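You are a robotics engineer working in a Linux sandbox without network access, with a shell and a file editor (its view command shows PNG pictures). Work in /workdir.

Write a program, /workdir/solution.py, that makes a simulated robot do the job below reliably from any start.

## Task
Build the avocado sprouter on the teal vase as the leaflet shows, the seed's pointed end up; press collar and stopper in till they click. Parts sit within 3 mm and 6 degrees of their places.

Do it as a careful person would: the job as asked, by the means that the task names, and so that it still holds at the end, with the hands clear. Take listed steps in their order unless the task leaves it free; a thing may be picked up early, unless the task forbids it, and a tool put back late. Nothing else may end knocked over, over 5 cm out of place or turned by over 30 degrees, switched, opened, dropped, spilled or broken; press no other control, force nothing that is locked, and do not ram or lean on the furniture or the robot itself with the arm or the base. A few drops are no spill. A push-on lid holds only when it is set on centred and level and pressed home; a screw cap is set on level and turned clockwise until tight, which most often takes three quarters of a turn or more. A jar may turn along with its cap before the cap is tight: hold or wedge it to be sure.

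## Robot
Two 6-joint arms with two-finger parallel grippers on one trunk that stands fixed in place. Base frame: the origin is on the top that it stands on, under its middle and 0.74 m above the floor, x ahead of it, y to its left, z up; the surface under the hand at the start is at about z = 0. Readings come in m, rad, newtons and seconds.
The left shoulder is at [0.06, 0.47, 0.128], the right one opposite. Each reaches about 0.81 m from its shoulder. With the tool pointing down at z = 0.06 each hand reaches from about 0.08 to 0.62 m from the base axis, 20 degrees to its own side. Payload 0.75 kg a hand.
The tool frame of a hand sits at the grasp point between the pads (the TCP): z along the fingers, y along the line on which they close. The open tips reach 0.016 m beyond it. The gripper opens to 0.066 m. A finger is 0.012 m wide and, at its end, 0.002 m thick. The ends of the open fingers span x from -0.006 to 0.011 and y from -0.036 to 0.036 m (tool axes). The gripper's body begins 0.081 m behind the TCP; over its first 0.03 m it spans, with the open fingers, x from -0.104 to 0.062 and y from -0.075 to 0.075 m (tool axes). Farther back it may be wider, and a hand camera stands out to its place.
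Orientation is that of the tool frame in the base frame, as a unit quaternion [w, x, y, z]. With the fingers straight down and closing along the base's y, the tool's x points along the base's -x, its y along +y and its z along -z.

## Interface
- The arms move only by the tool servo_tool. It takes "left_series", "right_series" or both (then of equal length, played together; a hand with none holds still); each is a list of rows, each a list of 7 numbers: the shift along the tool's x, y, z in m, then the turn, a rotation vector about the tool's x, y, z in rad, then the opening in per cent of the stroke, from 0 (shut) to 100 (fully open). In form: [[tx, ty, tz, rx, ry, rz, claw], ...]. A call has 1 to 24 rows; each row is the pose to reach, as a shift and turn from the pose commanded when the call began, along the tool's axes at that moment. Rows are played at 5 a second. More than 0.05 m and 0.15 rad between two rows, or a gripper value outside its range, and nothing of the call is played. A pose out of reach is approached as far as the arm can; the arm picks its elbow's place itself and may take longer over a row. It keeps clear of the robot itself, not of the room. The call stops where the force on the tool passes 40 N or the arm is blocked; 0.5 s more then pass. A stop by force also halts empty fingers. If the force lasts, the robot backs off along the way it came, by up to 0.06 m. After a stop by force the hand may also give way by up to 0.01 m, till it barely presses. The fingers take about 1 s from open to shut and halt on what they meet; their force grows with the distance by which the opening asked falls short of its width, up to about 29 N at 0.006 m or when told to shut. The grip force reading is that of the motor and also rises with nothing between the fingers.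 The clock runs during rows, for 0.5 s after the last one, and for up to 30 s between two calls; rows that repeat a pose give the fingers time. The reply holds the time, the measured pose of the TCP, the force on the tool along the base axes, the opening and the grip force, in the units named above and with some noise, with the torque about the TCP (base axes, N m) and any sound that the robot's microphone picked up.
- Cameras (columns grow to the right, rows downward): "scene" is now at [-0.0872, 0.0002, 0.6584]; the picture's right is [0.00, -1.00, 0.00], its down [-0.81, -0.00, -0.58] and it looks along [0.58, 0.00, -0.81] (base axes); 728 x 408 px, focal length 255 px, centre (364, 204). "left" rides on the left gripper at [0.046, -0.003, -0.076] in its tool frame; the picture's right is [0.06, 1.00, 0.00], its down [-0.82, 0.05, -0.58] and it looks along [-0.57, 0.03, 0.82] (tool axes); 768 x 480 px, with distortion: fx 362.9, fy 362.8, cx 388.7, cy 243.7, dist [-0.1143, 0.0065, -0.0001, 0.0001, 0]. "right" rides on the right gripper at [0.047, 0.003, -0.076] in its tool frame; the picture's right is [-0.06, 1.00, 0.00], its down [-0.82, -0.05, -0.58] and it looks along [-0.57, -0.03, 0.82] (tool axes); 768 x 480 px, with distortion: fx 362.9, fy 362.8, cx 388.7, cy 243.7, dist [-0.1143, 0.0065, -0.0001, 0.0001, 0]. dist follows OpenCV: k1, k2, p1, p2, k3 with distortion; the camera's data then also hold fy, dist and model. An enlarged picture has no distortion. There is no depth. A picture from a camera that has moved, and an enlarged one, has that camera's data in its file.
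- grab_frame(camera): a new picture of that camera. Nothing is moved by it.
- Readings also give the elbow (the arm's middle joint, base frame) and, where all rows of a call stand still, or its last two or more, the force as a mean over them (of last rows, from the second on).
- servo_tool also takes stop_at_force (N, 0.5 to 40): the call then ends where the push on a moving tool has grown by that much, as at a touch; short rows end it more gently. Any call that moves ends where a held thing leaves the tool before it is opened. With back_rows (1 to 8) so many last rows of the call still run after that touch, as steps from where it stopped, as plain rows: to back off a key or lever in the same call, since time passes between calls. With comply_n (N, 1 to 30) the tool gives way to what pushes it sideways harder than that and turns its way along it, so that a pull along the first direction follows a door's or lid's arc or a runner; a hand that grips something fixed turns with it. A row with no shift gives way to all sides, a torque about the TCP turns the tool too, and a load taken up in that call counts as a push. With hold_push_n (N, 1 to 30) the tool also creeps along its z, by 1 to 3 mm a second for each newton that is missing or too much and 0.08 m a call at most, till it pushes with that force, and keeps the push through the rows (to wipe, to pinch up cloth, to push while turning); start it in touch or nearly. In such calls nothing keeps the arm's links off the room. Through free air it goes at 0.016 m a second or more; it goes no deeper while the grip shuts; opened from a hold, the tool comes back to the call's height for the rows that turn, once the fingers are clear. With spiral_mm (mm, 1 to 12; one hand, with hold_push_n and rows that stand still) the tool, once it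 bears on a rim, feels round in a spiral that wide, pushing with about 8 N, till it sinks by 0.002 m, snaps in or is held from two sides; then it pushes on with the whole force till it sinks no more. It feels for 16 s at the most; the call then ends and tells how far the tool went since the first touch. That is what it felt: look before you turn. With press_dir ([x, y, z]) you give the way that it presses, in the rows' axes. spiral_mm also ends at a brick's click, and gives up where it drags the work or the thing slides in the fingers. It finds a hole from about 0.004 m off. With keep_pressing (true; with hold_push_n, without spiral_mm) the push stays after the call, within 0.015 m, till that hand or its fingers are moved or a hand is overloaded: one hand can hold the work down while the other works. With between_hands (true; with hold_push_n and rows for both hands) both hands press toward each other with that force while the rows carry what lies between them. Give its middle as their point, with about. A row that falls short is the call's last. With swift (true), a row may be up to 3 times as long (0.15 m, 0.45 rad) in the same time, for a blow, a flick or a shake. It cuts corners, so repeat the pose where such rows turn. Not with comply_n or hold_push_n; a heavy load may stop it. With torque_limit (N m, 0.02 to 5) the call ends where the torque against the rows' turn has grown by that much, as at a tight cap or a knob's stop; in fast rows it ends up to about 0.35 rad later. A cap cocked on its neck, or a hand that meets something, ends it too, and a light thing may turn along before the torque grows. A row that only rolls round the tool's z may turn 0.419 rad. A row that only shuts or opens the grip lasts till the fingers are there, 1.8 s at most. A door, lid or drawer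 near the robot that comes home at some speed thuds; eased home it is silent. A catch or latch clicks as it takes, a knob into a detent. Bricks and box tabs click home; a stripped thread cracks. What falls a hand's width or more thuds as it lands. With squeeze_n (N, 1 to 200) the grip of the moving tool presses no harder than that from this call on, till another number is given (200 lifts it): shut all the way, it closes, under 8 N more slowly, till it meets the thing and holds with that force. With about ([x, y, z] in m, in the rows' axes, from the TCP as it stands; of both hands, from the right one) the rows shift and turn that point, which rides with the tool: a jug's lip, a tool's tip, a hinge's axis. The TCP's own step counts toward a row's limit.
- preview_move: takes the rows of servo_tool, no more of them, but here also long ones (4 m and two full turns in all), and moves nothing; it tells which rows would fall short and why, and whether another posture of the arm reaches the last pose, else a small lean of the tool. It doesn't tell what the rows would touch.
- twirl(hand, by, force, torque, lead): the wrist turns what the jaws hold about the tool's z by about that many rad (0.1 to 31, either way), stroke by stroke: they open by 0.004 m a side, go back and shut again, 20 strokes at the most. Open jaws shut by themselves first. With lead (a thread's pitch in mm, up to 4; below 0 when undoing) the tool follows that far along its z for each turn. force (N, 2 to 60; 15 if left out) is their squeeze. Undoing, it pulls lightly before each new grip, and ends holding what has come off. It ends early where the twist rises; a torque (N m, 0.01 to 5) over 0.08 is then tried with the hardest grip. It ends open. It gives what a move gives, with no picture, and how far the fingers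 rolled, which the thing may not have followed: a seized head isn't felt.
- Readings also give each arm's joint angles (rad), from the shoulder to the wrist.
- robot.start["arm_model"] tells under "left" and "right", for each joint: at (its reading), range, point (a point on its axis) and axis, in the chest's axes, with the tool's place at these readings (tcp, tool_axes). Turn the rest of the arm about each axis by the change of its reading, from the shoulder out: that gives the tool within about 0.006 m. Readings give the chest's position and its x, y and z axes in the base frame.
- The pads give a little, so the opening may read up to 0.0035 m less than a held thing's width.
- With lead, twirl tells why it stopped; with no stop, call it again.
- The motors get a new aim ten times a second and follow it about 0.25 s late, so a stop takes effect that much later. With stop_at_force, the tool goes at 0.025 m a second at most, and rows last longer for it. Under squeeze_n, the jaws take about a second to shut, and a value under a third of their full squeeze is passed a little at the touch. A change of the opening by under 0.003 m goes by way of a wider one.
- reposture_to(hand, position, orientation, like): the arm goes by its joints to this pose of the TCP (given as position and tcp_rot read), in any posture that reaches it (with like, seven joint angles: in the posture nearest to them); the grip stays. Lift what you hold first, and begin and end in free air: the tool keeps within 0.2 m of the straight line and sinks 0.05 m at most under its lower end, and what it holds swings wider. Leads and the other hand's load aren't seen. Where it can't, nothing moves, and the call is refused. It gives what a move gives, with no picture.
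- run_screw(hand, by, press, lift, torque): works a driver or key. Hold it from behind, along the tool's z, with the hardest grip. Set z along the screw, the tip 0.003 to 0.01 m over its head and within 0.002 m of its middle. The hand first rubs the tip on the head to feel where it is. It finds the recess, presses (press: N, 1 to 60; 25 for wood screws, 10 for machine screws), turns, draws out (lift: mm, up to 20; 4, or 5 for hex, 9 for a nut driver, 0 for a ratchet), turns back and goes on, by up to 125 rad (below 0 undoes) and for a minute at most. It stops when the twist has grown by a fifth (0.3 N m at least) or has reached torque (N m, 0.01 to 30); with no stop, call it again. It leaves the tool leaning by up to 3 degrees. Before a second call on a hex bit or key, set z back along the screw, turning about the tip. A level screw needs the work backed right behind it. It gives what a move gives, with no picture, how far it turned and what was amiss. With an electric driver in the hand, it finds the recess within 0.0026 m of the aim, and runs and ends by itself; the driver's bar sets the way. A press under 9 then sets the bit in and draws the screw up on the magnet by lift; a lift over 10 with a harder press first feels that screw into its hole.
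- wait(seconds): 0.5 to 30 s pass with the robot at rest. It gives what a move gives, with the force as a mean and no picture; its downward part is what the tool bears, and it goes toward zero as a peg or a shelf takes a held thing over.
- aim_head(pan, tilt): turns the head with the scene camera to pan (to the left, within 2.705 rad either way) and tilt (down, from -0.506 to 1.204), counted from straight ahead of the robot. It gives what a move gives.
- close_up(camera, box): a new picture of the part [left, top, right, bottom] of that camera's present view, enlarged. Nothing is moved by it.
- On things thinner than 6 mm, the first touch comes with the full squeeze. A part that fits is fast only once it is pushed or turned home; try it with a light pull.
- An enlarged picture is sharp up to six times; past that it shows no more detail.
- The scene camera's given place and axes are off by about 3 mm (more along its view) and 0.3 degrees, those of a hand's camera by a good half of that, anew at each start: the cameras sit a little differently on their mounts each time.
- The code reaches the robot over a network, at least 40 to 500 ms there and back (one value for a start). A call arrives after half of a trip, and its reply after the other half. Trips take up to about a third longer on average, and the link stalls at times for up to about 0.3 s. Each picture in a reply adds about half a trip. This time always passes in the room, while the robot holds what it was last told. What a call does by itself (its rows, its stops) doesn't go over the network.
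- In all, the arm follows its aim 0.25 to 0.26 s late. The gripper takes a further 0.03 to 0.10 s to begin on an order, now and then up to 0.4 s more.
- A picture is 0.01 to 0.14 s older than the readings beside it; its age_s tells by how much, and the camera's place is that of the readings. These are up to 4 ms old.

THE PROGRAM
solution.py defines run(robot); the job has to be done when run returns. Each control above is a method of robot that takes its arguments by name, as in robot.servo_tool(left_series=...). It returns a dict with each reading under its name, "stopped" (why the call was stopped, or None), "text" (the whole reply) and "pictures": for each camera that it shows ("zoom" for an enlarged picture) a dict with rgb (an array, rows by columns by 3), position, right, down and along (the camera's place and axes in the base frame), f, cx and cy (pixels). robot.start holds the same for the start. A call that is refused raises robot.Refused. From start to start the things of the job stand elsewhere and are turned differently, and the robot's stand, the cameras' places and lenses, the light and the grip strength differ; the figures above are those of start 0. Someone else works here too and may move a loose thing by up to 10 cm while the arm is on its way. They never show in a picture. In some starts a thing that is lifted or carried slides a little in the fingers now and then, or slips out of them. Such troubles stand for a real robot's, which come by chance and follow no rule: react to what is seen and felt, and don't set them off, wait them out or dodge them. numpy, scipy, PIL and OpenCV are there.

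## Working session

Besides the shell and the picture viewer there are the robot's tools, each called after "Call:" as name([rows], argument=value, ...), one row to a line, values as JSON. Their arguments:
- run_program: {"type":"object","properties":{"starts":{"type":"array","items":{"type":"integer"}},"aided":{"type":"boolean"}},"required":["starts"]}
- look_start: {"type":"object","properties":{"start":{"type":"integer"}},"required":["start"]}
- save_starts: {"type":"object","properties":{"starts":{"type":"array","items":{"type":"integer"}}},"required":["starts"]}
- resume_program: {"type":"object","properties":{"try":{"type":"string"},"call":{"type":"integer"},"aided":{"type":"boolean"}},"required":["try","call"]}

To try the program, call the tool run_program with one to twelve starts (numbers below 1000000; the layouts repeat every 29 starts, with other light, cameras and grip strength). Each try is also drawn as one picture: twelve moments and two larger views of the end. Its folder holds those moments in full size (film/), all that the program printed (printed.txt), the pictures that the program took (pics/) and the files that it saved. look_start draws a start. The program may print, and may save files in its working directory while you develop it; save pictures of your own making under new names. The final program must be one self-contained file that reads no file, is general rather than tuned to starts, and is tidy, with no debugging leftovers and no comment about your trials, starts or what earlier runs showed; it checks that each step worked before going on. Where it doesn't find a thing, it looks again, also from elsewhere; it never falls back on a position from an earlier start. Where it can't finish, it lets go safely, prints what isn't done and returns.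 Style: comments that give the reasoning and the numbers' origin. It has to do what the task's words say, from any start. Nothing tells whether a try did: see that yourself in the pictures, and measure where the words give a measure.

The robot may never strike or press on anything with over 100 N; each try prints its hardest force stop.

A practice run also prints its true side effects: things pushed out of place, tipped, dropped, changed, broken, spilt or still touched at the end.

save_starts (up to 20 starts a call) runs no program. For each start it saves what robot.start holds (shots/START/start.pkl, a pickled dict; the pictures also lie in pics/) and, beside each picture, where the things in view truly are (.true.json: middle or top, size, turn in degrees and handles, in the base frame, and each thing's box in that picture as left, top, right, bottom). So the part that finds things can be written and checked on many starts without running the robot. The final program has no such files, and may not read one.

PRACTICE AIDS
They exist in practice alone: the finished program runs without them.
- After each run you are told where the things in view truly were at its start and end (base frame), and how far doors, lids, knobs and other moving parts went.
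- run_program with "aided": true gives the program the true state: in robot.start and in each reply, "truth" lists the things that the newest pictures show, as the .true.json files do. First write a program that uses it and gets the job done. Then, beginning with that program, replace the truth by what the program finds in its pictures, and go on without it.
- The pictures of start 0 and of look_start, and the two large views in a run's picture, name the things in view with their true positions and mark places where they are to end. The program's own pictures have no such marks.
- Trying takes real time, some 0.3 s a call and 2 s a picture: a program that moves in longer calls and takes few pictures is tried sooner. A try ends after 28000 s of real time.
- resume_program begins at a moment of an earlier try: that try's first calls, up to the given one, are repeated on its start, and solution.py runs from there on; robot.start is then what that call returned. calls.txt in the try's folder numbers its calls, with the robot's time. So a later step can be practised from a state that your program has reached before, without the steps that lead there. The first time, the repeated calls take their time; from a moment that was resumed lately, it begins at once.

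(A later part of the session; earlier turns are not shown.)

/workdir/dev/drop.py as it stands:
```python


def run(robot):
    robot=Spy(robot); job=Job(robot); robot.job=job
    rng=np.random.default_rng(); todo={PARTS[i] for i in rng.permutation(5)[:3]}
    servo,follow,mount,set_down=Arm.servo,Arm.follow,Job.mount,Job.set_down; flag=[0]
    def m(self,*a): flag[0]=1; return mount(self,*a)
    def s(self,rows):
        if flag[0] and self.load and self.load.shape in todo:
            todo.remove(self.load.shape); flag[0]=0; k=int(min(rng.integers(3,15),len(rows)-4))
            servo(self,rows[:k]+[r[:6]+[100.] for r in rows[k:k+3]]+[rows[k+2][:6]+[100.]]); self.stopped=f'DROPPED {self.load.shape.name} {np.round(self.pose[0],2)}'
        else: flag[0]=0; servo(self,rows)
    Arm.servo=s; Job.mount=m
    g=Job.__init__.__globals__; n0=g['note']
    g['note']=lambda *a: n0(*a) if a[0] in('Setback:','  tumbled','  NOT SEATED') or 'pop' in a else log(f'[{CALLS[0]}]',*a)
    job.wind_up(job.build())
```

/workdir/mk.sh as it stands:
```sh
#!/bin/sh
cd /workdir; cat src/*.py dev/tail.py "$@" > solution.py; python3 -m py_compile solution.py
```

```bash
cd /workdir && cat src/40_arm.py src/22_sections.py
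```

```text
# ------------------------------------------------------------------ the arms

STROKE = 66 * MM
# Half the band (rad) in which each joint's friction holds it against its command, a little
# under what reversing the joint shows, so that making up for it never overshoots.
STICTION = np.array([1.5, 9.5, 5.0, 1.5, 2.0, 1.5]) * 1e-3
MOST_TILT = 3 * DEG  # half of what the task allows a part
# Joint ranges used: inside the stops, and off the stretched elbow and the straight wrist,
# where the robot's own solver would fall short.
JOINT_LOW = np.array([-2.6, -1.2, 0.55, -1.75, 0.25, -2.85])
JOINT_HIGH = np.array([2.6, 1.12, 2.9, 1.75, 2.08, 2.85])
# Per arm: the six joints' offsets, the shift and tilt of its foot, and the shift and turn of
# the camera on its mount. These are their usual sizes, which put a hand 2 to 6 degrees off.
ARM_DOUBT = np.repeat([DEG, 3 * DEG, 2.5 * MM, 0.35 * DEG, 1.2 * MM, 0.2 * DEG], 3)
# Corners of the +y finger's tip and root in the tool frame, with y counted from its pad;
# triangulated from the hand camera at four openings.
FINGER = np.array([[-0.8, 0, 15], [8.4, 0, 15.6], [-0.8, 1.7, 15], [8.4, 1.7, 15.6],
                   [-22.4, 4.8, -51.6], [22, 4.8, -51.6], [-22, 20, -51.6],
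                   [22.5, 29.8, -51.6]]) * MM
PAD = np.array([3.8, 0, 12]) * MM  # where the pads bear, in the tool frame


class Link:
    """The robot's calls, with a refusal as a setback and with an ear on the catches."""

    def __init__(self, robot):
        self.robot, self.start = robot, robot.start
        self.clicks = 0  # catches that have snapped in and have not popped out again

    def call(self, name, **arguments):
        try:
            reply = getattr(self.robot, name)(**arguments)
        except self.robot.Refused as refusal:
            raise Setback(f"{name} was refused: {refusal}") from refusal
        for sound in (reply.get("heard") or "").split(", "):
            self.clicks = max(0, self.clicks + {"snap": 1, "pop": -1}.get(sound, 0))
        return reply

    def picture(self, camera, box=None):
        if box is None:
            return View(self.call("grab_frame", camera=camera)["pictures"][camera])
        box = [int(value) for value in box]
        return View(self.call("close_up", camera=camera, box=box)["pictures"]["zoom"])


class Fingers:
    """The outline of both fingers in the tool frame, in a form that fit takes for a shape."""
    height = 0.0

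    def __init__(self, width):
        self.corners = np.array([(FINGER + [0, width / 2, 0]) * [1, side, 1] for side in (-1, 1)])

    def edges(self, eye):
        starts = self.corners[:, [0, 0, 3]]
        runs = (self.corners[:, [1, 4, 7]] - starts) * [[0.85], [0.4], [0.4]]
        points = starts + np.multiply.outer(np.linspace(0.15, 1, 20), runs)
        return points.reshape(-1, 3), unit(np.cross(runs, eye - points)).reshape(-1, 3)

    @staticmethod
    def hides(points, eye):
        return np.zeros(len(points), bool)


def hand_axes(yaw, pitch):
    """The tool pointing down, then leant by pitch to point along yaw, with the camera below."""
    return about_z(yaw) @ about_y(np.pi - np.asarray(pitch))


class Chain:
    """An arm's links. Joints are kept with the right arm's signs, which makes both arms alike."""

    def __init__(self, start, side):
        model = start["arm_model"][side]
        points = np.array(model["point"] + [model["tcp"]]) + start["chest position"]
        sign = np.sign(model["axis"][0][2])
        self.signs = np.array([sign, 1, 1, sign, 1, sign])
        self.shoulder, self.stand = points[1], np.eye(3)
        self.links = length(np.diff(points[[1, 3, 5, 7]], axis=0))
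        upper = about_z(-sign * model["at"][0]) @ (points[3] - points[1])
        self.crook = np.arctan2(upper[0], upper[2]) - model["at"][1]

    def frames(self, q):
        """Shoulder, elbow, wrist and TCP, the six joint axes and the tool's axes."""
        waist = self.stand @ about_z(q[..., 0])
        forearm = waist @ about_y(q[..., 1] + q[..., 2]) @ about_z(q[..., 3])
        tool = forearm @ about_y(q[..., 4]) @ about_z(q[..., 5])
        elbow = self.shoulder + (waist @ about_y(q[..., 1] + self.crook))[..., 2] * self.links[0]
        wrist = elbow + forearm[..., 2] * self.links[1]
        points = [self.shoulder + 0 * elbow, elbow, wrist, wrist + tool[..., 2] * self.links[2]]
        axes = [waist[..., 2], waist[..., 1], waist[..., 1],
                forearm[..., 2], forearm[..., 1], tool[..., 2]]
        return np.stack(points, -2), np.stack(axes, -2), tool

    def forward(self, q):
        points, _, tool = self.frames(q)
        return points[..., 3, :], tool

    def inverse(self, p, R):
        """Joints for a pose, elbow up; a pose out of reach gives the stretched elbow."""
        upper, fore, hand = self.links
        wrist, R = (p - R[..., 2] * hand - self.shoulder) @ self.stand, self.stand.T @ R
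        waist = np.arctan2(wrist[..., 1], wrist[..., 0])
        cosine = np.clip((length(wrist) ** 2 - upper ** 2 - fore ** 2) / (2 * upper * fore), -1, 1)
        bend = np.arccos(cosine)
        lean = np.arctan2(length(wrist[..., :2]), wrist[..., 2]) \
            - np.arctan2(fore * np.sin(bend), upper + fore * cosine)
        M = np.swapaxes(about_z(waist) @ about_y(lean + bend), -1, -2) @ R
        return np.stack([waist, lean - self.crook, bend + self.crook,
                         np.arctan2(M[..., 1, 2], M[..., 0, 2]),
                         np.arccos(np.clip(M[..., 2, 2], -1, 1)),
                         np.arctan2(M[..., 2, 1], -M[..., 2, 0])], -1)

    def sharpen(self, q, p, R):
        """Joint readings come rounded to 0.1 degree; the pose, read to 0.1 mm, refines them."""
        points, axes, tool = self.frames(q)
        slopes = np.c_[np.cross(axes, points[3] - points[[0, 0, 1, 2, 2, 2]]), axes]
        weight = 1 / np.repeat([0.05 * MM, 1e-3], 3)
        miss = np.r_[np.r_[p - points[3], turn_vector(R @ tool.T)] * weight, np.zeros(6)]
        rows = np.r_[(slopes * weight).T, np.eye(6) / 1e-3]
        return q + np.linalg.lstsq(rows, miss, rcond=None)[0]


class Arm(Chain):
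    """One arm. Its poses and joints are the true ones; the motors' are called read."""

    def __init__(self, link, side):
        super().__init__(link.start, side)
        self.link, self.side = link, side
        self.nominal = Chain(link.start, side)  # as the robot believes it to be
        self.errors, self.calibrated = np.zeros(len(ARM_DOUBT)), False
        self.opening = STROKE
        self.load = None  # the held part, in the tool frame
        self.note(link.start)
        self.aim = self.read.copy()  # the joints last commanded
        self.wound = np.zeros(6)  # how far each command leads its joint
        self.lens = View(link.start["pictures"][side])
        p, R = self.nominal.forward(self.read)
        self.mount = R.T @ (self.lens.p - p), R.T @ self.lens.R  # the camera in the tool frame
        self.remount = np.zeros(3)  # how far it truly sits from there

    def adopt(self, errors):
        self.errors = errors
        self.shoulder, self.stand = self.nominal.shoulder + errors[6:9], turn(errors[9:12])

    def camera(self, read, errors=None):
        """The camera's true pose at these readings; either may be a stack of several."""
        offsets, *errors = np.split(self.errors if errors is None else errors, [6, 9, 12, 15], -1)
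        (p, R), shoulder = self.nominal.forward(read + offsets), self.nominal.shoulder
        p = p + apply(R, self.mount[0] + self.remount + errors[2])
        return (shoulder + errors[0] + apply(turn(errors[1]), p - shoulder),
                turn(errors[1]) @ R @ turn(errors[3]) @ self.mount[1])

    def read_joints(self, q):
        return q - self.errors[:6]

    def leeway(self, q):
        """How far (rad) the nearest joint is from the end of its range."""
        read = self.read_joints(q)
        return np.minimum(read - JOINT_LOW, JOINT_HIGH - read).min(-1)

    @property
    def joints(self):
        return self.read + self.errors[:6]

    @property
    def pose(self):
        return self.forward(self.joints)

    @property
    def holding(self):
        """Whether the fingers are still as far apart as the load could keep them."""
        return self.width > 0.7 * self.load.shape.radius

    @property
    def claw(self):
        return float(np.clip(100 * self.opening / STROKE, 0, 100))

    def note(self, reply):
        w, *xyz = reply[self.side + "_tcp_rot"]
        q = np.array(reply[self.side + "_joint angles"])[[0, 1, 3, 4, 5, 6]] * self.signs
        self.read = self.nominal.sharpen(q, np.array(reply[self.side + "_position"]),
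                                         Rotation.from_quat([*xyz, w]).as_matrix())
        self.width = reply[self.side + "_grip_width"]
        self.force = np.array(reply[self.side + "_wrist_force"])
        self.stopped = reply["stopped"] or ("out of reach" if "short" in reply["text"] else None)

    def rows(self, aims):
        """Rows that lead from the present command through the given read joints."""
        p0, R0 = self.nominal.forward(self.aim)
        return [[*map(float, R0.T @ (p - p0)), *map(float, turn_vector(R0.T @ R)), self.claw]
                for p, R in zip(*self.nominal.forward(np.array(aims)))]

    def servo(self, rows):
        self.note(self.link.call("servo_tool", **{self.side + "_series": rows}))

    def play(self, aims):
        """Command the given read joints, one a row."""
        for first in range(0, len(aims), 24):
            batch, before = aims[first:first + 24], self.read
            self.servo(self.rows(batch))
            if self.stopped:
                # After a stop the robot takes up its command from where the arm is.
                self.aim, self.wound = self.read.copy(), np.zeros(6)
                raise Setback(f"the {self.side} arm was stopped: {self.stopped}")
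            self.wound = np.clip(self.wound + (batch[-1] - self.aim) - (self.read - before),
                                 -STICTION, STICTION)
            last = batch[-1] - (batch[-4] if len(batch) > 3 else self.aim)
            driven = (np.abs(self.read - before) > 0.004) & (np.abs(last) > 0.004)
            self.wound[driven] = (np.sign(last) * STICTION)[driven]
            self.aim = np.array(batch[-1])

    def follow(self, path, speed=0.15):
        """Run through true joints at about speed (m/s), easing in and out."""
        path = between(np.r_[[self.read], self.read_joints(np.array(path))], 0.02)
        p, R = self.nominal.forward(path)
        # A row lasts 0.2 s; the 0.11 rad keep it under the 0.15 that a row may turn.
        cost = np.max([length(np.diff(p, axis=0)) / (0.2 * speed),
                       length(turn_vector(np.swapaxes(R[:-1], 1, 2) @ R[1:])) / 0.11,
                       np.abs(np.diff(path, axis=0)).max(1) / 0.13], 0)
        run = np.r_[0, np.cumsum(cost)]
        pace = np.r_[0.4, np.ones(int(np.ceil(run[-1]))), 0.55, 0.25, 0.08, 0]
        at = np.cumsum(pace) * run[-1] / pace.sum()
        stations = np.stack([np.interp(at, run, joint) for joint in path.T], -1)
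        aims, lead = [], self.wound
        for station, step in zip(stations, np.diff(stations, axis=0, prepend=[self.read])):
            lead = np.clip(lead + step / 0.002 * STICTION, -STICTION, STICTION)
            aims.append(station + lead)
        self.play(aims)
        # In free air the command leads by the friction alone; this keeps errors from adding up.
        self.aim = self.read + self.wound

    def glide(self, p, R, speed=0.04):
        """A straight move of the TCP."""
        now_p, now_R = self.pose
        shares = np.linspace(0, 1, 3 + int(length(p - now_p) / 0.01))[1:]
        self.follow(self.inverse(now_p + np.outer(shares, p - now_p),
                                 turn(np.outer(shares, turn_vector(R @ now_R.T))) @ now_R), speed)

    def bend(self, elbow):
        """Draw a stretched arm in until its elbow has this angle (rad). It goes level and slowly,
        since the joints move fast there."""
        for _ in range(4):
            if self.read[2] < elbow:
                R = self.nominal.forward(self.aim)[1]
                step = R.T @ (2 * MM * UP - 5 * MM * heading(self.read[0]))
                self.servo([[*map(float, step * k), 0, 0, 0, self.claw]
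                            for k in (1, 2, 3, 4, 5, 6, 6)])
                self.aim = self.read.copy()

    def tip(self, pose=None):
        """The point that has to be placed exactly: the held part's foot, or else the pads."""
        p, R = pose or self.pose
        return p + R @ (PAD if self.load is None else self.load.p)

    def flexed(self, q, shift, weights=1.0, first=2):
        """True joints that shift the tip from q by the elbow and wrist (or the wrist) alone."""
        goal, q, probes = self.tip(self.forward(q)) + shift, q.copy(), np.eye(6)[first:5] * 1e-4
        for _ in range(3):
            tip = self.tip(self.forward(q))
            slopes = (self.tip(self.forward(q + probes)) - tip) / 1e-4 * weights
            q[first:5] += np.linalg.lstsq(slopes.T, (goal - tip) * weights, rcond=None)[0]
        return q

    def tilt(self, q, R):
        return length(turn_vector(self.forward(q)[1] @ R.T))

    def nudge(self, shift, R, stir=0.0):
        """One short move of the tip, in two circles of radius stir if that is given. The heavy
        joints stick and then jump by millimetres, so they rest, and the hand leans a little
        off the axes R instead."""
        now = self.joints
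        goal = self.flexed(now, shift)
        if -0.006 < (goal - now)[2] * np.sign(self.wound[2]) < 0 and abs(shift[2]) < MM:
            goal = self.flexed(now, shift, np.array([1, 1, 0.3]), 3)
        if self.tilt(goal, R) > MOST_TILT:
            goal = self.inverse(self.tip() + shift - self.tip((0, R)), R)
        miss = self.read_joints(goal) - self.read
        # Joints that are within a milliradian are left as they are wound, except for the
        # shoulder, which would give way as soon as the elbow moves.
        need = np.clip((np.abs(miss) - 0.0007) / 0.001, 0, 1)
        step = miss + need * (np.sign(miss) * STICTION - self.wound)
        step[1] -= (1 - need[1]) * self.wound[1]
        count = 10 if stir else 1 + int(np.abs(step).max() / 0.02)
        rows = np.arange(1, count + 2)
        aims = self.aim + np.outer(np.minimum(rows / count, 1), step)
        if stir:
            levers = length(self.tip() - self.frames(now)[0][2]) * np.array([np.sin(now[4]), 1])
            swell = np.minimum(np.minimum(rows, count + 1 - rows) / 2, 1)[:, None]
            aims[:, 3:5] += swell * heading(rows * 4 * np.pi / count)[:, :2] \
                * (stir / levers + STICTION[3:5])
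        before = self.tip(), self.read  # DEBUG
        self.play(aims)
        log("    nudge", np.round(shift / MM, 1), "err", np.round((self.tip() - before[0] - shift) / MM, 1), "want", np.round(miss[:5] * 1e3, 1), "got", np.round((self.read - before[1])[:5] * 1e3, 1), "F", self.force)  # DEBUG

    def settle(self, goal, R, within):
        """Nudge the tip to goal, to within so much along the base's axes."""
        for step in range(10):
            miss = goal - self.tip()
            # Every move lands some 0.6 mm off by chance, so the demand eases as they add up.
            if length(miss / within) < 1 + 0.12 * step:
                return
            if miss[2] < 0 and self.force[2] > 18:  # more than friction shows
                raise Setback(f"the {self.side} hand has come down on something")
            self.nudge((0.75 if length(miss) > 1.5 * MM else 0.55) * miss, R)

    def grip(self, opening):
        self.opening = opening
        self.play([self.aim] * 3)

    def sight_fingers(self):
        """The camera sits some 2 mm off on its mount; where the fingers show tells how."""
        view = self.link.picture(self.side, [150, 60, 620, 354])
        view.p, view.R = self.mount
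        fingers, = slide([Body(Fingers(self.width), np.zeros(3))], view, 8 * MM)
        fingers = fit(fingers, [view], 3 * MM, 0, reach=1.5 * MM)
        log("fingers", self.side, np.round(fingers.p / MM, 1), fingers.score)  # DEBUG
        if fingers.score > 0.8:
            self.remount = -fingers.p
        return fingers.score > 0.8

    def mask_fingers(self, view):
        view.p, view.R = self.mount[0] + self.remount, self.mount[1]
        shares = np.linspace(0, 1, 9)[:, None, None, None]
        for corners in Fingers(self.width).corners:
            points = corners * shares + corners[:, None] * (1 - shares)
            view.open[grown(view.covered(points), 2)] = 0
        view.p, view.R = self.camera(self.read)
        return view

    def look(self, box=None):
        """A picture of this hand's camera, or of a part of its view."""
        self.note(self.link.call("wait", seconds=0.5))  # the arm creeps on after a move
        view = self.link.picture(self.side, box)
        view.read = self.read
        return self.mask_fingers(view)

    def look_at(self, *bodies):
        """An enlarged picture of these bodies."""
        points = np.concatenate([body.surface() for body in bodies])
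        pixels, size = self.lens.project(points, self.camera(self.read)), self.lens.size
        low = np.clip(pixels.min(0) - 35, 0, size - 100)
        high = np.clip(pixels.max(0) + 35, low + 100, size)
        return self.look([*low, *high])


def between(path, step):
    """The path with points put in, so that no joint moves more than step between two."""
    pieces = [np.linspace(a, b, 2 + int(np.abs(b - a).max() / step))[1:]
              for a, b in zip(path[:-1], path[1:])]
    return np.concatenate([[path[0]], *pieces])


# The kit's half sections, measured in calibrated pictures from several sides.
VASE = Shape("vase", [(0, 0), [(38, 0), (44, 10), (47.2, 22), (47.5, 38), (45.5, 56), (40.9, 76),
                               (33.5, 94), (30.1, 103.5)],
                      (29.5, 112), (24.9, 110.3), (24.9, 100), (0, 100)], faint=(1, 4))
COLLAR = Shape("collar", [(20.6, 0), (22.4, 0), (24.3, 2), (24.3, 8.3), (28.9, 8.3), (28.8, 22),
                          (21.6, 22), (20.6, 21.2)], faint=(3, 6))
CRADLE = Shape("cradle", [(4, 0), (18.7, 0), (20, 1.5), (20, 8.8), (23.6, 8.8), (23.6, 17.9),
                          (22.8, 19), (19.6, 19), (13, 6), (4, 6)], faint=(2, 3))
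SEED = Shape("seed", [(0, 0), [(7.6, 0), (11.9, 2.5), (15.1, 7), (16.7, 13), (17.15, 19),
                               (16.25, 26), (13.9, 33), (9.9, 39), (5, 43), (2, 44.1)],
                      (0, 44.4)], faint=(1,))
DOME = Shape("dome", [(24.4, 0), [(27.5, 0), (27.5, 51), (26.9, 55), (24.1, 63), (17.8, 70)],
                      (11.1, 75), (11.1, 83), (8.1, 83),
                      [(8.1, 73.3), (15.6, 68), (21.4, 62), (23.7, 54), (24.3, 50)]],
             faint=(2,), glass=True)
STOPPER = Shape("stopper", [(0, 0), (6.1, 0), (7.4, 2), (7.4, 9.1), (13, 9.1), (13, 21.1), (11, 23),
                            (0, 23)], faint=(2, 3))
PARTS = (COLLAR, CRADLE, SEED, DOME, STOPPER)  # in the leaflet's order
CLICKING = (COLLAR, STOPPER)
# What centres each part, and how high its foot then stands over that thing's foot.
SEATS = {COLLAR: (VASE, 103.5 * MM), CRADLE: (COLLAR, 13.2 * MM), SEED: (CRADLE, 6 * MM),
         DOME: (CRADLE, 8.8 * MM), STOPPER: (DOME, 73.9 * MM)}
# How far down each part the fingertips reach: 2 mm short of the rim that it sinks into,
# and on the dome well down its straight wall, for its tapering shoulder gives no hold.
TIP_HEIGHTS = {COLLAR: 11 * MM, CRADLE: 10.8 * MM, SEED: 15.2 * MM, DOME: 25 * MM,
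               STOPPER: 11.3 * MM}


class Pile:
    """The vase with some parts in their seats, as one shape."""
    name, radius, height = VASE.name, VASE.radius, VASE.height

    def __init__(self, parts):
        self.members = {VASE: Body(VASE, np.zeros(3))}
        for shape in parts:
            support, height = SEATS[shape]
            self.members[shape] = Body(shape, self.members[support].at(height))
        self.section = np.concatenate([shape.section + body.p[1:]
                                       for shape, body in self.members.items()])

    def edges(self, eye):
        # The seed stands loose in its bowl, so it is no guide to where the rest is.
        found = [(body.p, *shape.edges(eye - body.p))
                 for shape, body in self.members.items() if shape is not SEED]
        return (np.concatenate([p + points for p, points, _ in found]),
                np.concatenate([across for _, _, across in found]))

    def hides(self, points, eye):
        return np.any([body.hides(points, eye) for body in self.members.values()], 0)


def slippage(shape):
    """How far a carried part may slide down, beyond the usual margins, and still be held.
    Only the dome has such a length of straight wall above the pads."""
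    return 30 * MM * (shape is DOME)


def plug_depth(shape):
    """How far below its support's top a seated part's foot is."""
    support, height = SEATS[shape]
    return support.height - height
```

```bash
cd /workdir && sed -i "s/or 'pop' in a else/or 'pop' in str(a) else/" dev/drop.py && ./mk.sh dev/drop.py && tail -3 solution.py
```

```text
    g=Job.__init__.__globals__; n0=g['note']
    g['note']=lambda *a: n0(*a) if a[0] in('Setback:','  tumbled','  NOT SEATED') or 'pop' in str(a) else log(f'[{CALLS[0]}]',*a)
    job.wind_up(job.build())
```

Call:
run_program(starts=[3,7])

```text
start 3: the program ran to its end; ended at 1384 s after 732 calls; force stops 0; side effects: none; picture: runs/072_start3/film.png
truly, at the start (base frame, m): sprouting vase middle [0.288, 0.074, 0.056], turned 81.0 degrees; seed cradle middle [0.4, -0.029, 0.011], turned 40.0 degrees; avocado seed middle [0.113, -0.314, 0.022], turned 135.0 degrees; glass dome middle [0.188, -0.062, 0.042], turned 55.0 degrees; cork collar middle [0.372, -0.258, 0.016], turned 96.0 degrees; vent stopper middle [0.377, 0.149, 0.012], turned -173.0 degrees; sprouter parts tray middle [0.322, -0.17, 0.007], turned -90.0 degrees; sprouter leaflet middle [0.59, -0.091, 0.133], turned -90.0 degrees
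truly, at the end (base frame, m): sprouting vase middle [0.288, 0.074, 0.056], turned 81.0 degrees; seed cradle middle [0.287, 0.074, 0.126], turned -154.0 degrees; avocado seed middle [0.288, 0.075, 0.145], turned -53.0 degrees; glass dome middle [0.287, 0.075, 0.167], turned -145.0 degrees; cork collar middle [0.288, 0.074, 0.115], turned 97.0 degrees; vent stopper middle [0.287, 0.075, 0.211], turned -60.0 degrees
[113] Setback: the left arm was stopped: DROPPED cradle [0.33 0.03 0.19]
[150] Setback: the left arm was stopped: stopped in row 11 (left hand): the held thing left the tool; the commanded pose is now the measured one
[189] Setback: the left arm was stopped: stopped in row 8 (left hand): the held thing left the tool; the commanded pose is now the measured one
[224] Setback: the right arm was stopped: stopped in row 11 (right hand): the held thing left the tool; the commanded pose is now the measured one
[301] Setback: the right arm was stopped: DROPPED seed [ 0.23 -0.14  0.18]
[313]   tumbled seed 0.52 0.86 [-0.7   0.7   0.11] | mine [ 204.8 -154.3   20.2] 83.7
[331] Setback: the right hand has come down on something
[342]   tumbled seed 0.54 0.87 [-0.7   0.71  0.11] | mine [ 205.  -154.5   19.9] 83.7
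[358] Setback: the right hand has come down on something
[369]   tumbled seed 0.5 0.86 [-0.69  0.72  0.05] | mine [ 205.2 -154.5   19. ] 87.4
[385] Setback: the right hand has come down on something
[396]   tumbled seed 0.54 0.87 [-0.65  0.76 -0.02] | mine [ 209.2 -156.5   10.7] 91.4
[564] Setback: the left arm was stopped: DROPPED dome [0.27 0.05 0.29]
The sprouter is built.

start 7: the program ran to its end; ended at 810 s after 446 calls; force stops 0; side effects: none; picture: runs/072_start7/film.png
truly, at the start (base frame, m): sprouting vase middle [0.3, 0.051, 0.056], turned -82.0 degrees; seed cradle middle [0.409, 0.066, 0.01], turned -51.0 degrees; avocado seed middle [0.187, -0.072, 0.022], turned 16.0 degrees; glass dome middle [0.228, -0.342, 0.042], turned -125.0 degrees; cork collar middle [0.365, -0.153, 0.016], turned 16.0 degrees; vent stopper middle [0.312, -0.115, 0.017], turned 54.0 degrees; sprouter parts tray middle [0.322, -0.17, 0.007], turned -90.0 degrees; sprouter leaflet middle [0.605, 0.051, 0.133], turned -93.0 degrees
truly, at the end (base frame, m): sprouting vase middle [0.3, 0.051, 0.056], turned -82.0 degrees; seed cradle middle [0.3, 0.05, 0.126], turned -6.0 degrees; avocado seed middle [0.299, 0.05, 0.145], turned -75.0 degrees; glass dome middle [0.3, 0.05, 0.167], turned 175.0 degrees; cork collar middle [0.3, 0.051, 0.115], turned 38.0 degrees; vent stopper middle [0.3, 0.05, 0.211], turned 39.0 degrees
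[69] Setback: the right arm was stopped: DROPPED collar [ 0.34 -0.01  0.17]
[153] Setback: the left arm was stopped: DROPPED cradle [0.31 0.04 0.17]
[235] Setback: the left arm was stopped: DROPPED seed [ 0.24 -0.03  0.19]
[430]    heard snap, pop stopped None
[432]    heard pop stopped None
The sprouter is built.
```

```bash
cd /workdir && grep -v '^     q\|nudge' runs/072_start3/log.txt | awk '/DROPPED cradle/{f=1} f' | cut -c1-190 | head -150; ls runs/072_start3/*.jpg | tr '\n' ' ' | sed 's#runs/072_start3/##g'
```

```text
[113] Setback: the left arm was stopped: DROPPED cradle [0.33 0.03 0.19]
  route left 0.1 0.025 1 3 1
tray 0.077
  spot vase 0.55
    vase [0.84]
    vase [0.57]
  found vase [0.02 0.   1.  ] | mine [292.1  74.4  56.1] 1.0
      refit 0.93 0.92
      refit 0.25 0.52
  perched? cradle 0.55
  spot cradle 0.78
    cradle [0.9, 0.48, 0.33, 0.43, 0.42, 0.43]
  found cradle [ 0. -0.  1.] | mine [394.2 -21.4   9.2] 0.2
  spot stopper 0.78
    stopper [0.92, 0.66, 0.39, 0.49, 0.32, 0.38]
  found stopper [ 0. -0.  1.] | mine [382.9 150.6  11.4] 0.0
  spot seed 0.73
    seed [0.98, 0.42, 0.36, 0.57, 0.42]
  found seed [-0.    0.01  1.  ] | mine [ 119.9 -313.9   22.1] 0.6
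  spot dome 0.8
    dome [0.75, 0.29, 0.23, 0.3, 0.33, 0.32]
  found dome [-0.01 -0.    1.  ] | mine [194.2 -61.9  41.5] 0.3
  confirm vase zoom_on 0.84
  confirm cradle zoom_on 0.84
  confirm seed zoom_on 0.95
  confirm dome zoom_on 0.68
  confirm stopper zoom_on 0.82
  direct 0.86
[127] cradle left 0.86 pitch 17 [0.291 0.074 0.117]
  route left 0.1 0.025 1 3 10
  confirm vase zoom_on 0.85
  confirm cradle zoom_on 0.82
  confirm seed zoom_on 0.98
  confirm dome zoom_on 0.68
  confirm stopper zoom_on 0.84
learn left 0.86 14 moved [-0. -0.  0.] [ 0.  0. -0.] rms 0.15 0.67
    cradle [0.94, 0.39, 0.36, 0.33, 0.34, 0.33, 0.94]
  standoff [0.4 0.6 0.4] [ 0. -0.  1.] 0.94 | mine [394.6 -20.8   9.6] 0.2
  arrive [ 1.2 -1.7  2. ]
  width 0.0456
      refit 0.94 0.94
  load [0.2 0.4 0.1] [-0.1  0.   0. ] 0.94 0.0456 | mine [394.1 -21.8  21.4] 0.6
  direct 0.62
  route left 0.1 0.025 16 3 1
[150]    heard thud stopped stopped in row 11 (left hand): the held thing left the tool; the commanded pose is now the measured one
[150] Setback: the left arm was stopped: stopped in row 11 (left hand): the held thing left the tool; the commanded pose is now the measured one
  route left 0.1 0.025 1 3 1
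tray 0.077
  spot vase 0.55
    vase [0.85]
    vase [0.57]
  found vase [0.02 0.   1.  ] | mine [292.2  74.4  56.1] 1.0
      refit 0.93 0.92
      refit 0.28 0.52
  perched? cradle 0.62
  spot cradle 0.79
    cradle [0.9, 0.49, 0.4, 0.4, 0.42, 0.46]
  found cradle [0. 0. 1.] | mine [429.5  -2.8   9.2] 0.2
  spot stopper 0.78
    stopper [0.94, 0.66, 0.53, 0.38, 0.33, 0.39]
  found stopper [0. 0. 1.] | mine [382.9 150.6  11.4] 0.0
  spot seed 0.73
    seed [0.98, 0.38, 0.35, 0.53, 0.37]
  found seed [-0.    0.01  1.  ] | mine [ 119.9 -313.9   22.1] 0.5
  spot dome 0.8
    dome [0.73, 0.3, 0.25, 0.3, 0.33, 0.34]
    any way [0.49, 0.73, 0.73, 0.73]
  found dome [-0.01 -0.    1.  ] | mine [194.2 -61.9  41.5] 0.3
  confirm vase zoom_on 0.81
  confirm cradle zoom_on 0.87
  confirm seed zoom_on 0.97
  confirm dome zoom_on 0.69
  confirm stopper zoom_on 0.77
  direct 0.85
[165] cradle left 0.85 pitch 17 [0.291 0.074 0.117]
  route left 0.1 0.025 1 3 10
  confirm vase zoom_on 0.85
  confirm cradle zoom_on 0.78
  confirm seed zoom_on 0.97
  confirm dome zoom_on 0.69
  confirm stopper zoom_on 0.85
learn left 0.87 14 moved [ 0.  -0.1  0. ] [-0.    0.    0.01] rms 0.31 0.69
    cradle [0.9, 0.35, 0.29, 0.34, 0.33, 0.34, 0.9]
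  standoff [0.  0.7 0.5] [ 0. -0.  1.] 0.9 | mine [429.6  -2.1   9.7] 0.1
  arrive [-0.3 -0.8  1.9]
  width 0.0459
      refit 0.91 0.9
  load [-0.1  0.4  0. ] [-0.   0.1  0. ] 0.91 0.0459 | mine [428.7  -1.3  20.2] 1.0
  direct 0.49
  route left 0.1 0.025 14 3 3
[189]    heard None stopped stopped in row 8 (left hand): the held thing left the tool; the commanded pose is now the measured one
[189] Setback: the left arm was stopped: stopped in row 8 (left hand): the held thing left the tool; the commanded pose is now the measured one
  route left 0.1 0.025 1 3 1
tray 0.077
  spot vase 0.55
    vase [0.85]
    vase [0.58]
  found vase [0.02 0.   1.  ] | mine [292.   74.4  56.1] 1.1
      refit 0.93 0.92
      refit 0.28 0.5
  perched? cradle 0.47
  spot cradle 0.71
    cradle [0.45, 0.85, 0.41, 0.41, 0.41, 0.38]
  found cradle [ 0.  0. -1.] | mine [468.3  25.6   9.4] 179.9
  spot stopper 0.78
    stopper [0.93, 0.66, 0.36, 0.51, 0.32, 0.36]
  found stopper [0. 0. 1.] | mine [382.8 150.6  11.4] 0.1
  spot seed 0.73
    seed [0.98, 0.37, 0.37, 0.54, 0.36]
  found seed [-0.    0.01  1.  ] | mine [ 119.9 -313.9   22.1] 0.5
  spot dome 0.8
    dome [0.74, 0.29, 0.26, 0.24, 0.33, 0.34]
    any way [0.5, 0.73, 0.74, 0.74]
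  found dome [-0.01 -0.    1.  ] | mine [194.2 -61.9  41.5] 0.3
  confirm vase zoom_on 0.83
  confirm cradle zoom_on 0.78
  confirm seed zoom_on 0.94
  confirm dome zoom_on 0.69
  confirm stopper zoom_on 0.78
  direct inf
[204] cradle right 11.72 pitch -35 [0.105 0.112 0.024]
  route right 0.1 0.025 1 3 10
  confirm vase zoom_on 0.84
  confirm cradle look_at 0.83
  confirm seed zoom_on 0.92
  confirm dome zoom_on 0.69
  confirm stopper zoom_on 0.79
learn right 0.8 6 moved [-0.1  0.1  0. ] [-0.   -0.01 -0.  ] rms 0.19 0.69
    cradle [0.33, 1.0, 0.37, 0.27, 0.28, 0.19, 1.0]
  standoff [-0.1 -0.8  0.2] [ 0.  0. -1.] 1.0 | mine [468.2  24.8   9.6] 179.8
  arrive [1.8 0.4 1.9]
  width 0.0459
      refit 0.58 0.98
  load [2.1 0.5 4.3] [0.9 0.  0.6] 0.98 0.0452 | mine [472.6  24.8  22.2] 179.9
  direct inf
  route right 0.1 0.025 14 3 14
[224]    heard thud stopped stopped in row 11 (right hand): the held thing left the tool; the commanded pose is now the measured one
[224] Setback: the right arm was stopped: stopped in row 11 (right hand): the held thing left the tool; the commanded pose is now the measured one
  route right 0.1 0.025 1 3 1
tray 0.077
  spot vase 0.55
    vase [0.83]
    vase [0.57]
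  found vase [ 0.01 -0.    1.  ] | mine [292.3  74.5  56.1] 0.8
      refit 0.93 0.94
      refit 0.25 0.38
  perched? cradle 0.24
  spot cradle 0.37
    cradle [0.77, 0.51, 0.32, 0.45, 0.39, 0.31]
  found cradle [-0.   -0.01  1.  ] | mine [387.1 121.8   9.5] 0.6
dbg_011_find.jpg dbg_012_find.jpg dbg_013_find.jpg dbg_014_find.jpg dbg_015_find.jpg dbg_016_find.jpg dbg_061_standoff.jpg dbg_068_load.jpg dbg_071_load.jpg dbg_071_seat.jpg dbg_077_load.jpg dbg_077_seat.jpg dbg_090_seat.jpg dbg_090_set.jpg dbg_103_standoff.jpg dbg_112_load.jpg dbg_122_find.jpg dbg_123_find.jpg dbg_124_find.jpg dbg_125_find.jpg dbg_126_find.jpg dbg_137_standoff.jpg dbg_149_load.jpg dbg_160_find.jpg dbg_161_find.jpg dbg_162_find.jpg dbg_163_find.jpg dbg_164_find.jpg dbg_174_standoff.jpg dbg_188_load.jpg dbg_199_find.jpg dbg_200_find.jpg dbg_201_find.jpg dbg_202_find.jpg dbg_203_find.jpg dbg_214_standoff.jpg dbg_223_load.jpg dbg_234_find.jpg dbg_235_find.jpg dbg_236_find.jpg dbg_237_find.jpg dbg_238_find.jpg dbg_248_standoff.jpg dbg_258_load.jpg dbg_262_load.jpg dbg_262_seat.jpg dbg_266_load.jpg dbg_266_seat.jpg dbg_278_seat.jpg dbg_278_set.jpg dbg_291_standoff.jpg dbg_300_load.jpg dbg_311_find.jpg dbg_312_find.jpg dbg_313_find.jpg dbg_314_find.jpg dbg_325_standoff.jpg dbg_340_find.jpg dbg_341_find.jpg dbg_342_find.jpg dbg_343_find.jpg dbg_354_standoff.jpg dbg_367_find.jpg dbg_368_find.jpg dbg_369_find.jpg dbg_370_find.jpg dbg_381_standoff.jpg dbg_394_find.jpg dbg_395_find.jpg dbg_396_find.jpg dbg_397_find.jpg dbg_408_standoff.jpg dbg_415_load.jpg dbg_423_load.jpg dbg_441_standoff.jpg dbg_449_load.jpg dbg_456_load.jpg dbg_473_standoff.jpg dbg_487_load.jpg dbg_495_load.jpg dbg_512_standoff.jpg dbg_521_load.jpg dbg_525_load.jpg dbg_525_seat.jpg dbg_530_load.jpg dbg_530_seat.jpg dbg_539_load.jpg dbg_539_seat.jpg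 dbg_544_seat.jpg dbg_544_set.jpg dbg_556_standoff.jpg dbg_563_load.jpg dbg_573_find.jpg dbg_574_find.jpg dbg_575_find.jpg dbg_585_standoff.jpg dbg_594_load.jpg dbg_602_load.jpg dbg_619_standoff.jpg dbg_626_load.jpg dbg_629_load.jpg dbg_629_seat.jpg dbg_633_load.jpg dbg_633_seat.jpg dbg_643_seat.jpg dbg_643_set.jpg dbg_655_standoff.jpg dbg_664_load.jpg dbg_673_load.jpg dbg_690_standoff.jpg dbg_697_load.jpg dbg_700_load.jpg dbg_700_seat.jpg dbg_706_load.jpg dbg_706_seat.jpg dbg_720_seat.jpg dbg_720_set.jpg dbg_723_seat.jpg dbg_732_seat.jpg 
```

```bash
cd /workdir && grep -v '^     q' runs/072_start3/log.txt | awk '/DROPPED seed/{f=1} f' | cut -c1-210 | grep -v confirm | head -75; python3 -c "
import cv2,numpy as np
ims=[cv2.resize(cv2.imread('runs/072_start3/'+f),(500,400)) for f in ['dbg_313_find.jpg','dbg_325_standoff.jpg','dbg_408_standoff.jpg','dbg_415_load.jpg']]
cv2.imwrite('/tmp/a.png',np.vstack([np.hstack(ims[:2]),np.hstack(ims[2:])]))"
```

```text
[301] Setback: the right arm was stopped: DROPPED seed [ 0.23 -0.14  0.18]
  route right 0.1 0.025 1 3 1
tray 0.077
  spot vase 0.55
    vase [0.83]
    vase [0.49]
  found vase [0.02 0.01 1.  ] | mine [291.3  74.2  56. ] 1.3
      refit 0.84 0.85
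      refit 0.5 0.88
  perched? seed 0.0
  spot stopper 0.72
    stopper [0.37, 0.33, 0.93, 0.37, 0.43, 0.93]
  found stopper [-0.07  1.    0.  ] | mine [377.4 174.7  12.9] 89.8
  spot seed 0.69
    seed [0.28, 0.52, 0.41, 0.47, 0.51]
    any way [0.48, 0.83, 0.85, 0.86]
[313]   tumbled seed 0.52 0.86 [-0.7   0.7   0.11] | mine [ 204.8 -154.3   20.2] 83.7
  found seed [-0.7   0.7   0.11] | mine [ 204.8 -154.3   20.2] 83.7
  spot dome 0.8
    dome [0.73, 0.29, 0.24, 0.29, 0.32, 0.33]
    any way [0.47, 0.73, 0.73, 0.74]
  found dome [-0.01 -0.    1.  ] | mine [194.1 -61.9  41.5] 0.3
  direct 19.66
[315] seed right 4.42 pitch -29 [0.4 0.  0. ]
  route right 0.1 0.025 3 3 6
learn right 0.81 12 moved [0.2 0.  0.1] [ 0.02 -0.02 -0.02] rms 0.37 0.66
    seed [0.27, 0.96, 0.95, 0.95, 0.95, 0.7]
  standoff [ 0.7 -0.7 -3.3] [-0.69  0.72  0.01] 0.96 | mine [ 205.5 -155.    16.9] 89.2
    nudge [ 1.4 -1.5 -0.1] err [ 0.7 -0.4 -0.9] want [  0.    0.    6.9 -10.2   0.8] got [ -2.6   0.2   9.4 -11.   -3.5] F [-0.2  3.5  0.1]
  arrive [-2.   0.3  3.4]
    nudge [ 1.5 -0.3 -2.6] err [-2.   1.4  2.4] want [  0.    0.   17.4 -25.3 -19.9] got [  7.7  -3.6  14.  -23.4 -12.3] F [-6.8  1.1 12.1]
    nudge [ 1.9 -1.1 -2.4] err [-1.4  0.7  2.4] want [-13.8  12.5 -18.4  26.1   9.5] got [ -6.8   6.1 -15.5  21.4  12.7] F [ -8.2 -10.   17.6]
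    nudge [ 1.5 -0.8 -2.4] err [-1.2  1.4  2.1] want [  0.    0.   17.  -23.6 -17.2] got [ -0.5  -8.4  12.9 -12.7 -18.6] F [-10.3  -1.7  18.9]
[331] Setback: the right hand has come down on something
  route right 0.1 0.025 10 3 1
tray 0.077
  spot vase 0.55
    vase [0.83]
    vase [0.52]
  found vase [0.02 0.01 1.  ] | mine [291.4  74.2  56. ] 1.4
      refit 0.85 0.85
      refit 0.5 0.87
  perched? seed 0.0
  spot stopper 0.72
    stopper [0.35, 0.29, 0.37, 0.39, 0.91, 0.9]
  found stopper [-0.07  1.    0.  ] | mine [377.5 174.6  12.9] 89.8
  spot seed 0.69
    seed [0.28, 0.54, 0.4, 0.43, 0.48]
    any way [0.46, 0.84, 0.86, 0.87]
[342]   tumbled seed 0.54 0.87 [-0.7   0.71  0.11] | mine [ 205.  -154.5   19.9] 83.7
  found seed [-0.7   0.71  0.11] | mine [ 205.  -154.5   19.9] 83.7
  spot dome 0.79
    dome [0.74, 0.29, 0.25, 0.3, 0.32, 0.29]
    any way [0.49, 0.74, 0.74, 0.74]
  found dome [-0. -0.  1.] | mine [194.1 -62.   41.5] 0.3
  direct 20.41
[344] seed right 5.15 pitch -29 [0.4 0.  0. ]
  route right 0.1 0.025 1 3 6
learn right 0.81 12 moved [ 0.  -0.1 -0.1] [-0.01  0.01 -0.  ] rms 0.48 0.66
    seed [0.3, 0.94, 0.95, 0.96, 0.96, 0.8]
  standoff [ 0.7 -0.4 -3. ] [-0.69  0.73  0.01] 0.96 | mine [ 205.7 -154.9   16.9] 89.5
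  arrive [-2.6  0.6  2.8]
    nudge [ 1.9 -0.4 -2.2] err [-2.3  1.1  2.3] want [  0.    0.   17.4 -26.8 -18. ] got [  7.1  -4.   13.1 -21.  -10.1] F [-7.9 -0.6 13.2]
    nudge [ 2.2 -0.9 -2.2] err [-2.2  0.9  2. ] want [-15.6   4.4  -9.4  19.8  -3.9] got [-3.1 -2.9  0.5  4.9 -5.4] F [-9.8 -9.  20.8]
[358] Setback: the right hand has come down on something
  route right 0.1 0.025 10 3 1
tray 0.077
  spot vase 0.55
    vase [0.82]
    vase [0.49]
  found vase [0.02 0.01 1.  ] | mine [291.4  74.2  56. ] 1.3
      refit 0.84 0.85
      refit 0.45 0.87
  perched? seed 0.0
  spot stopper 0.72
```

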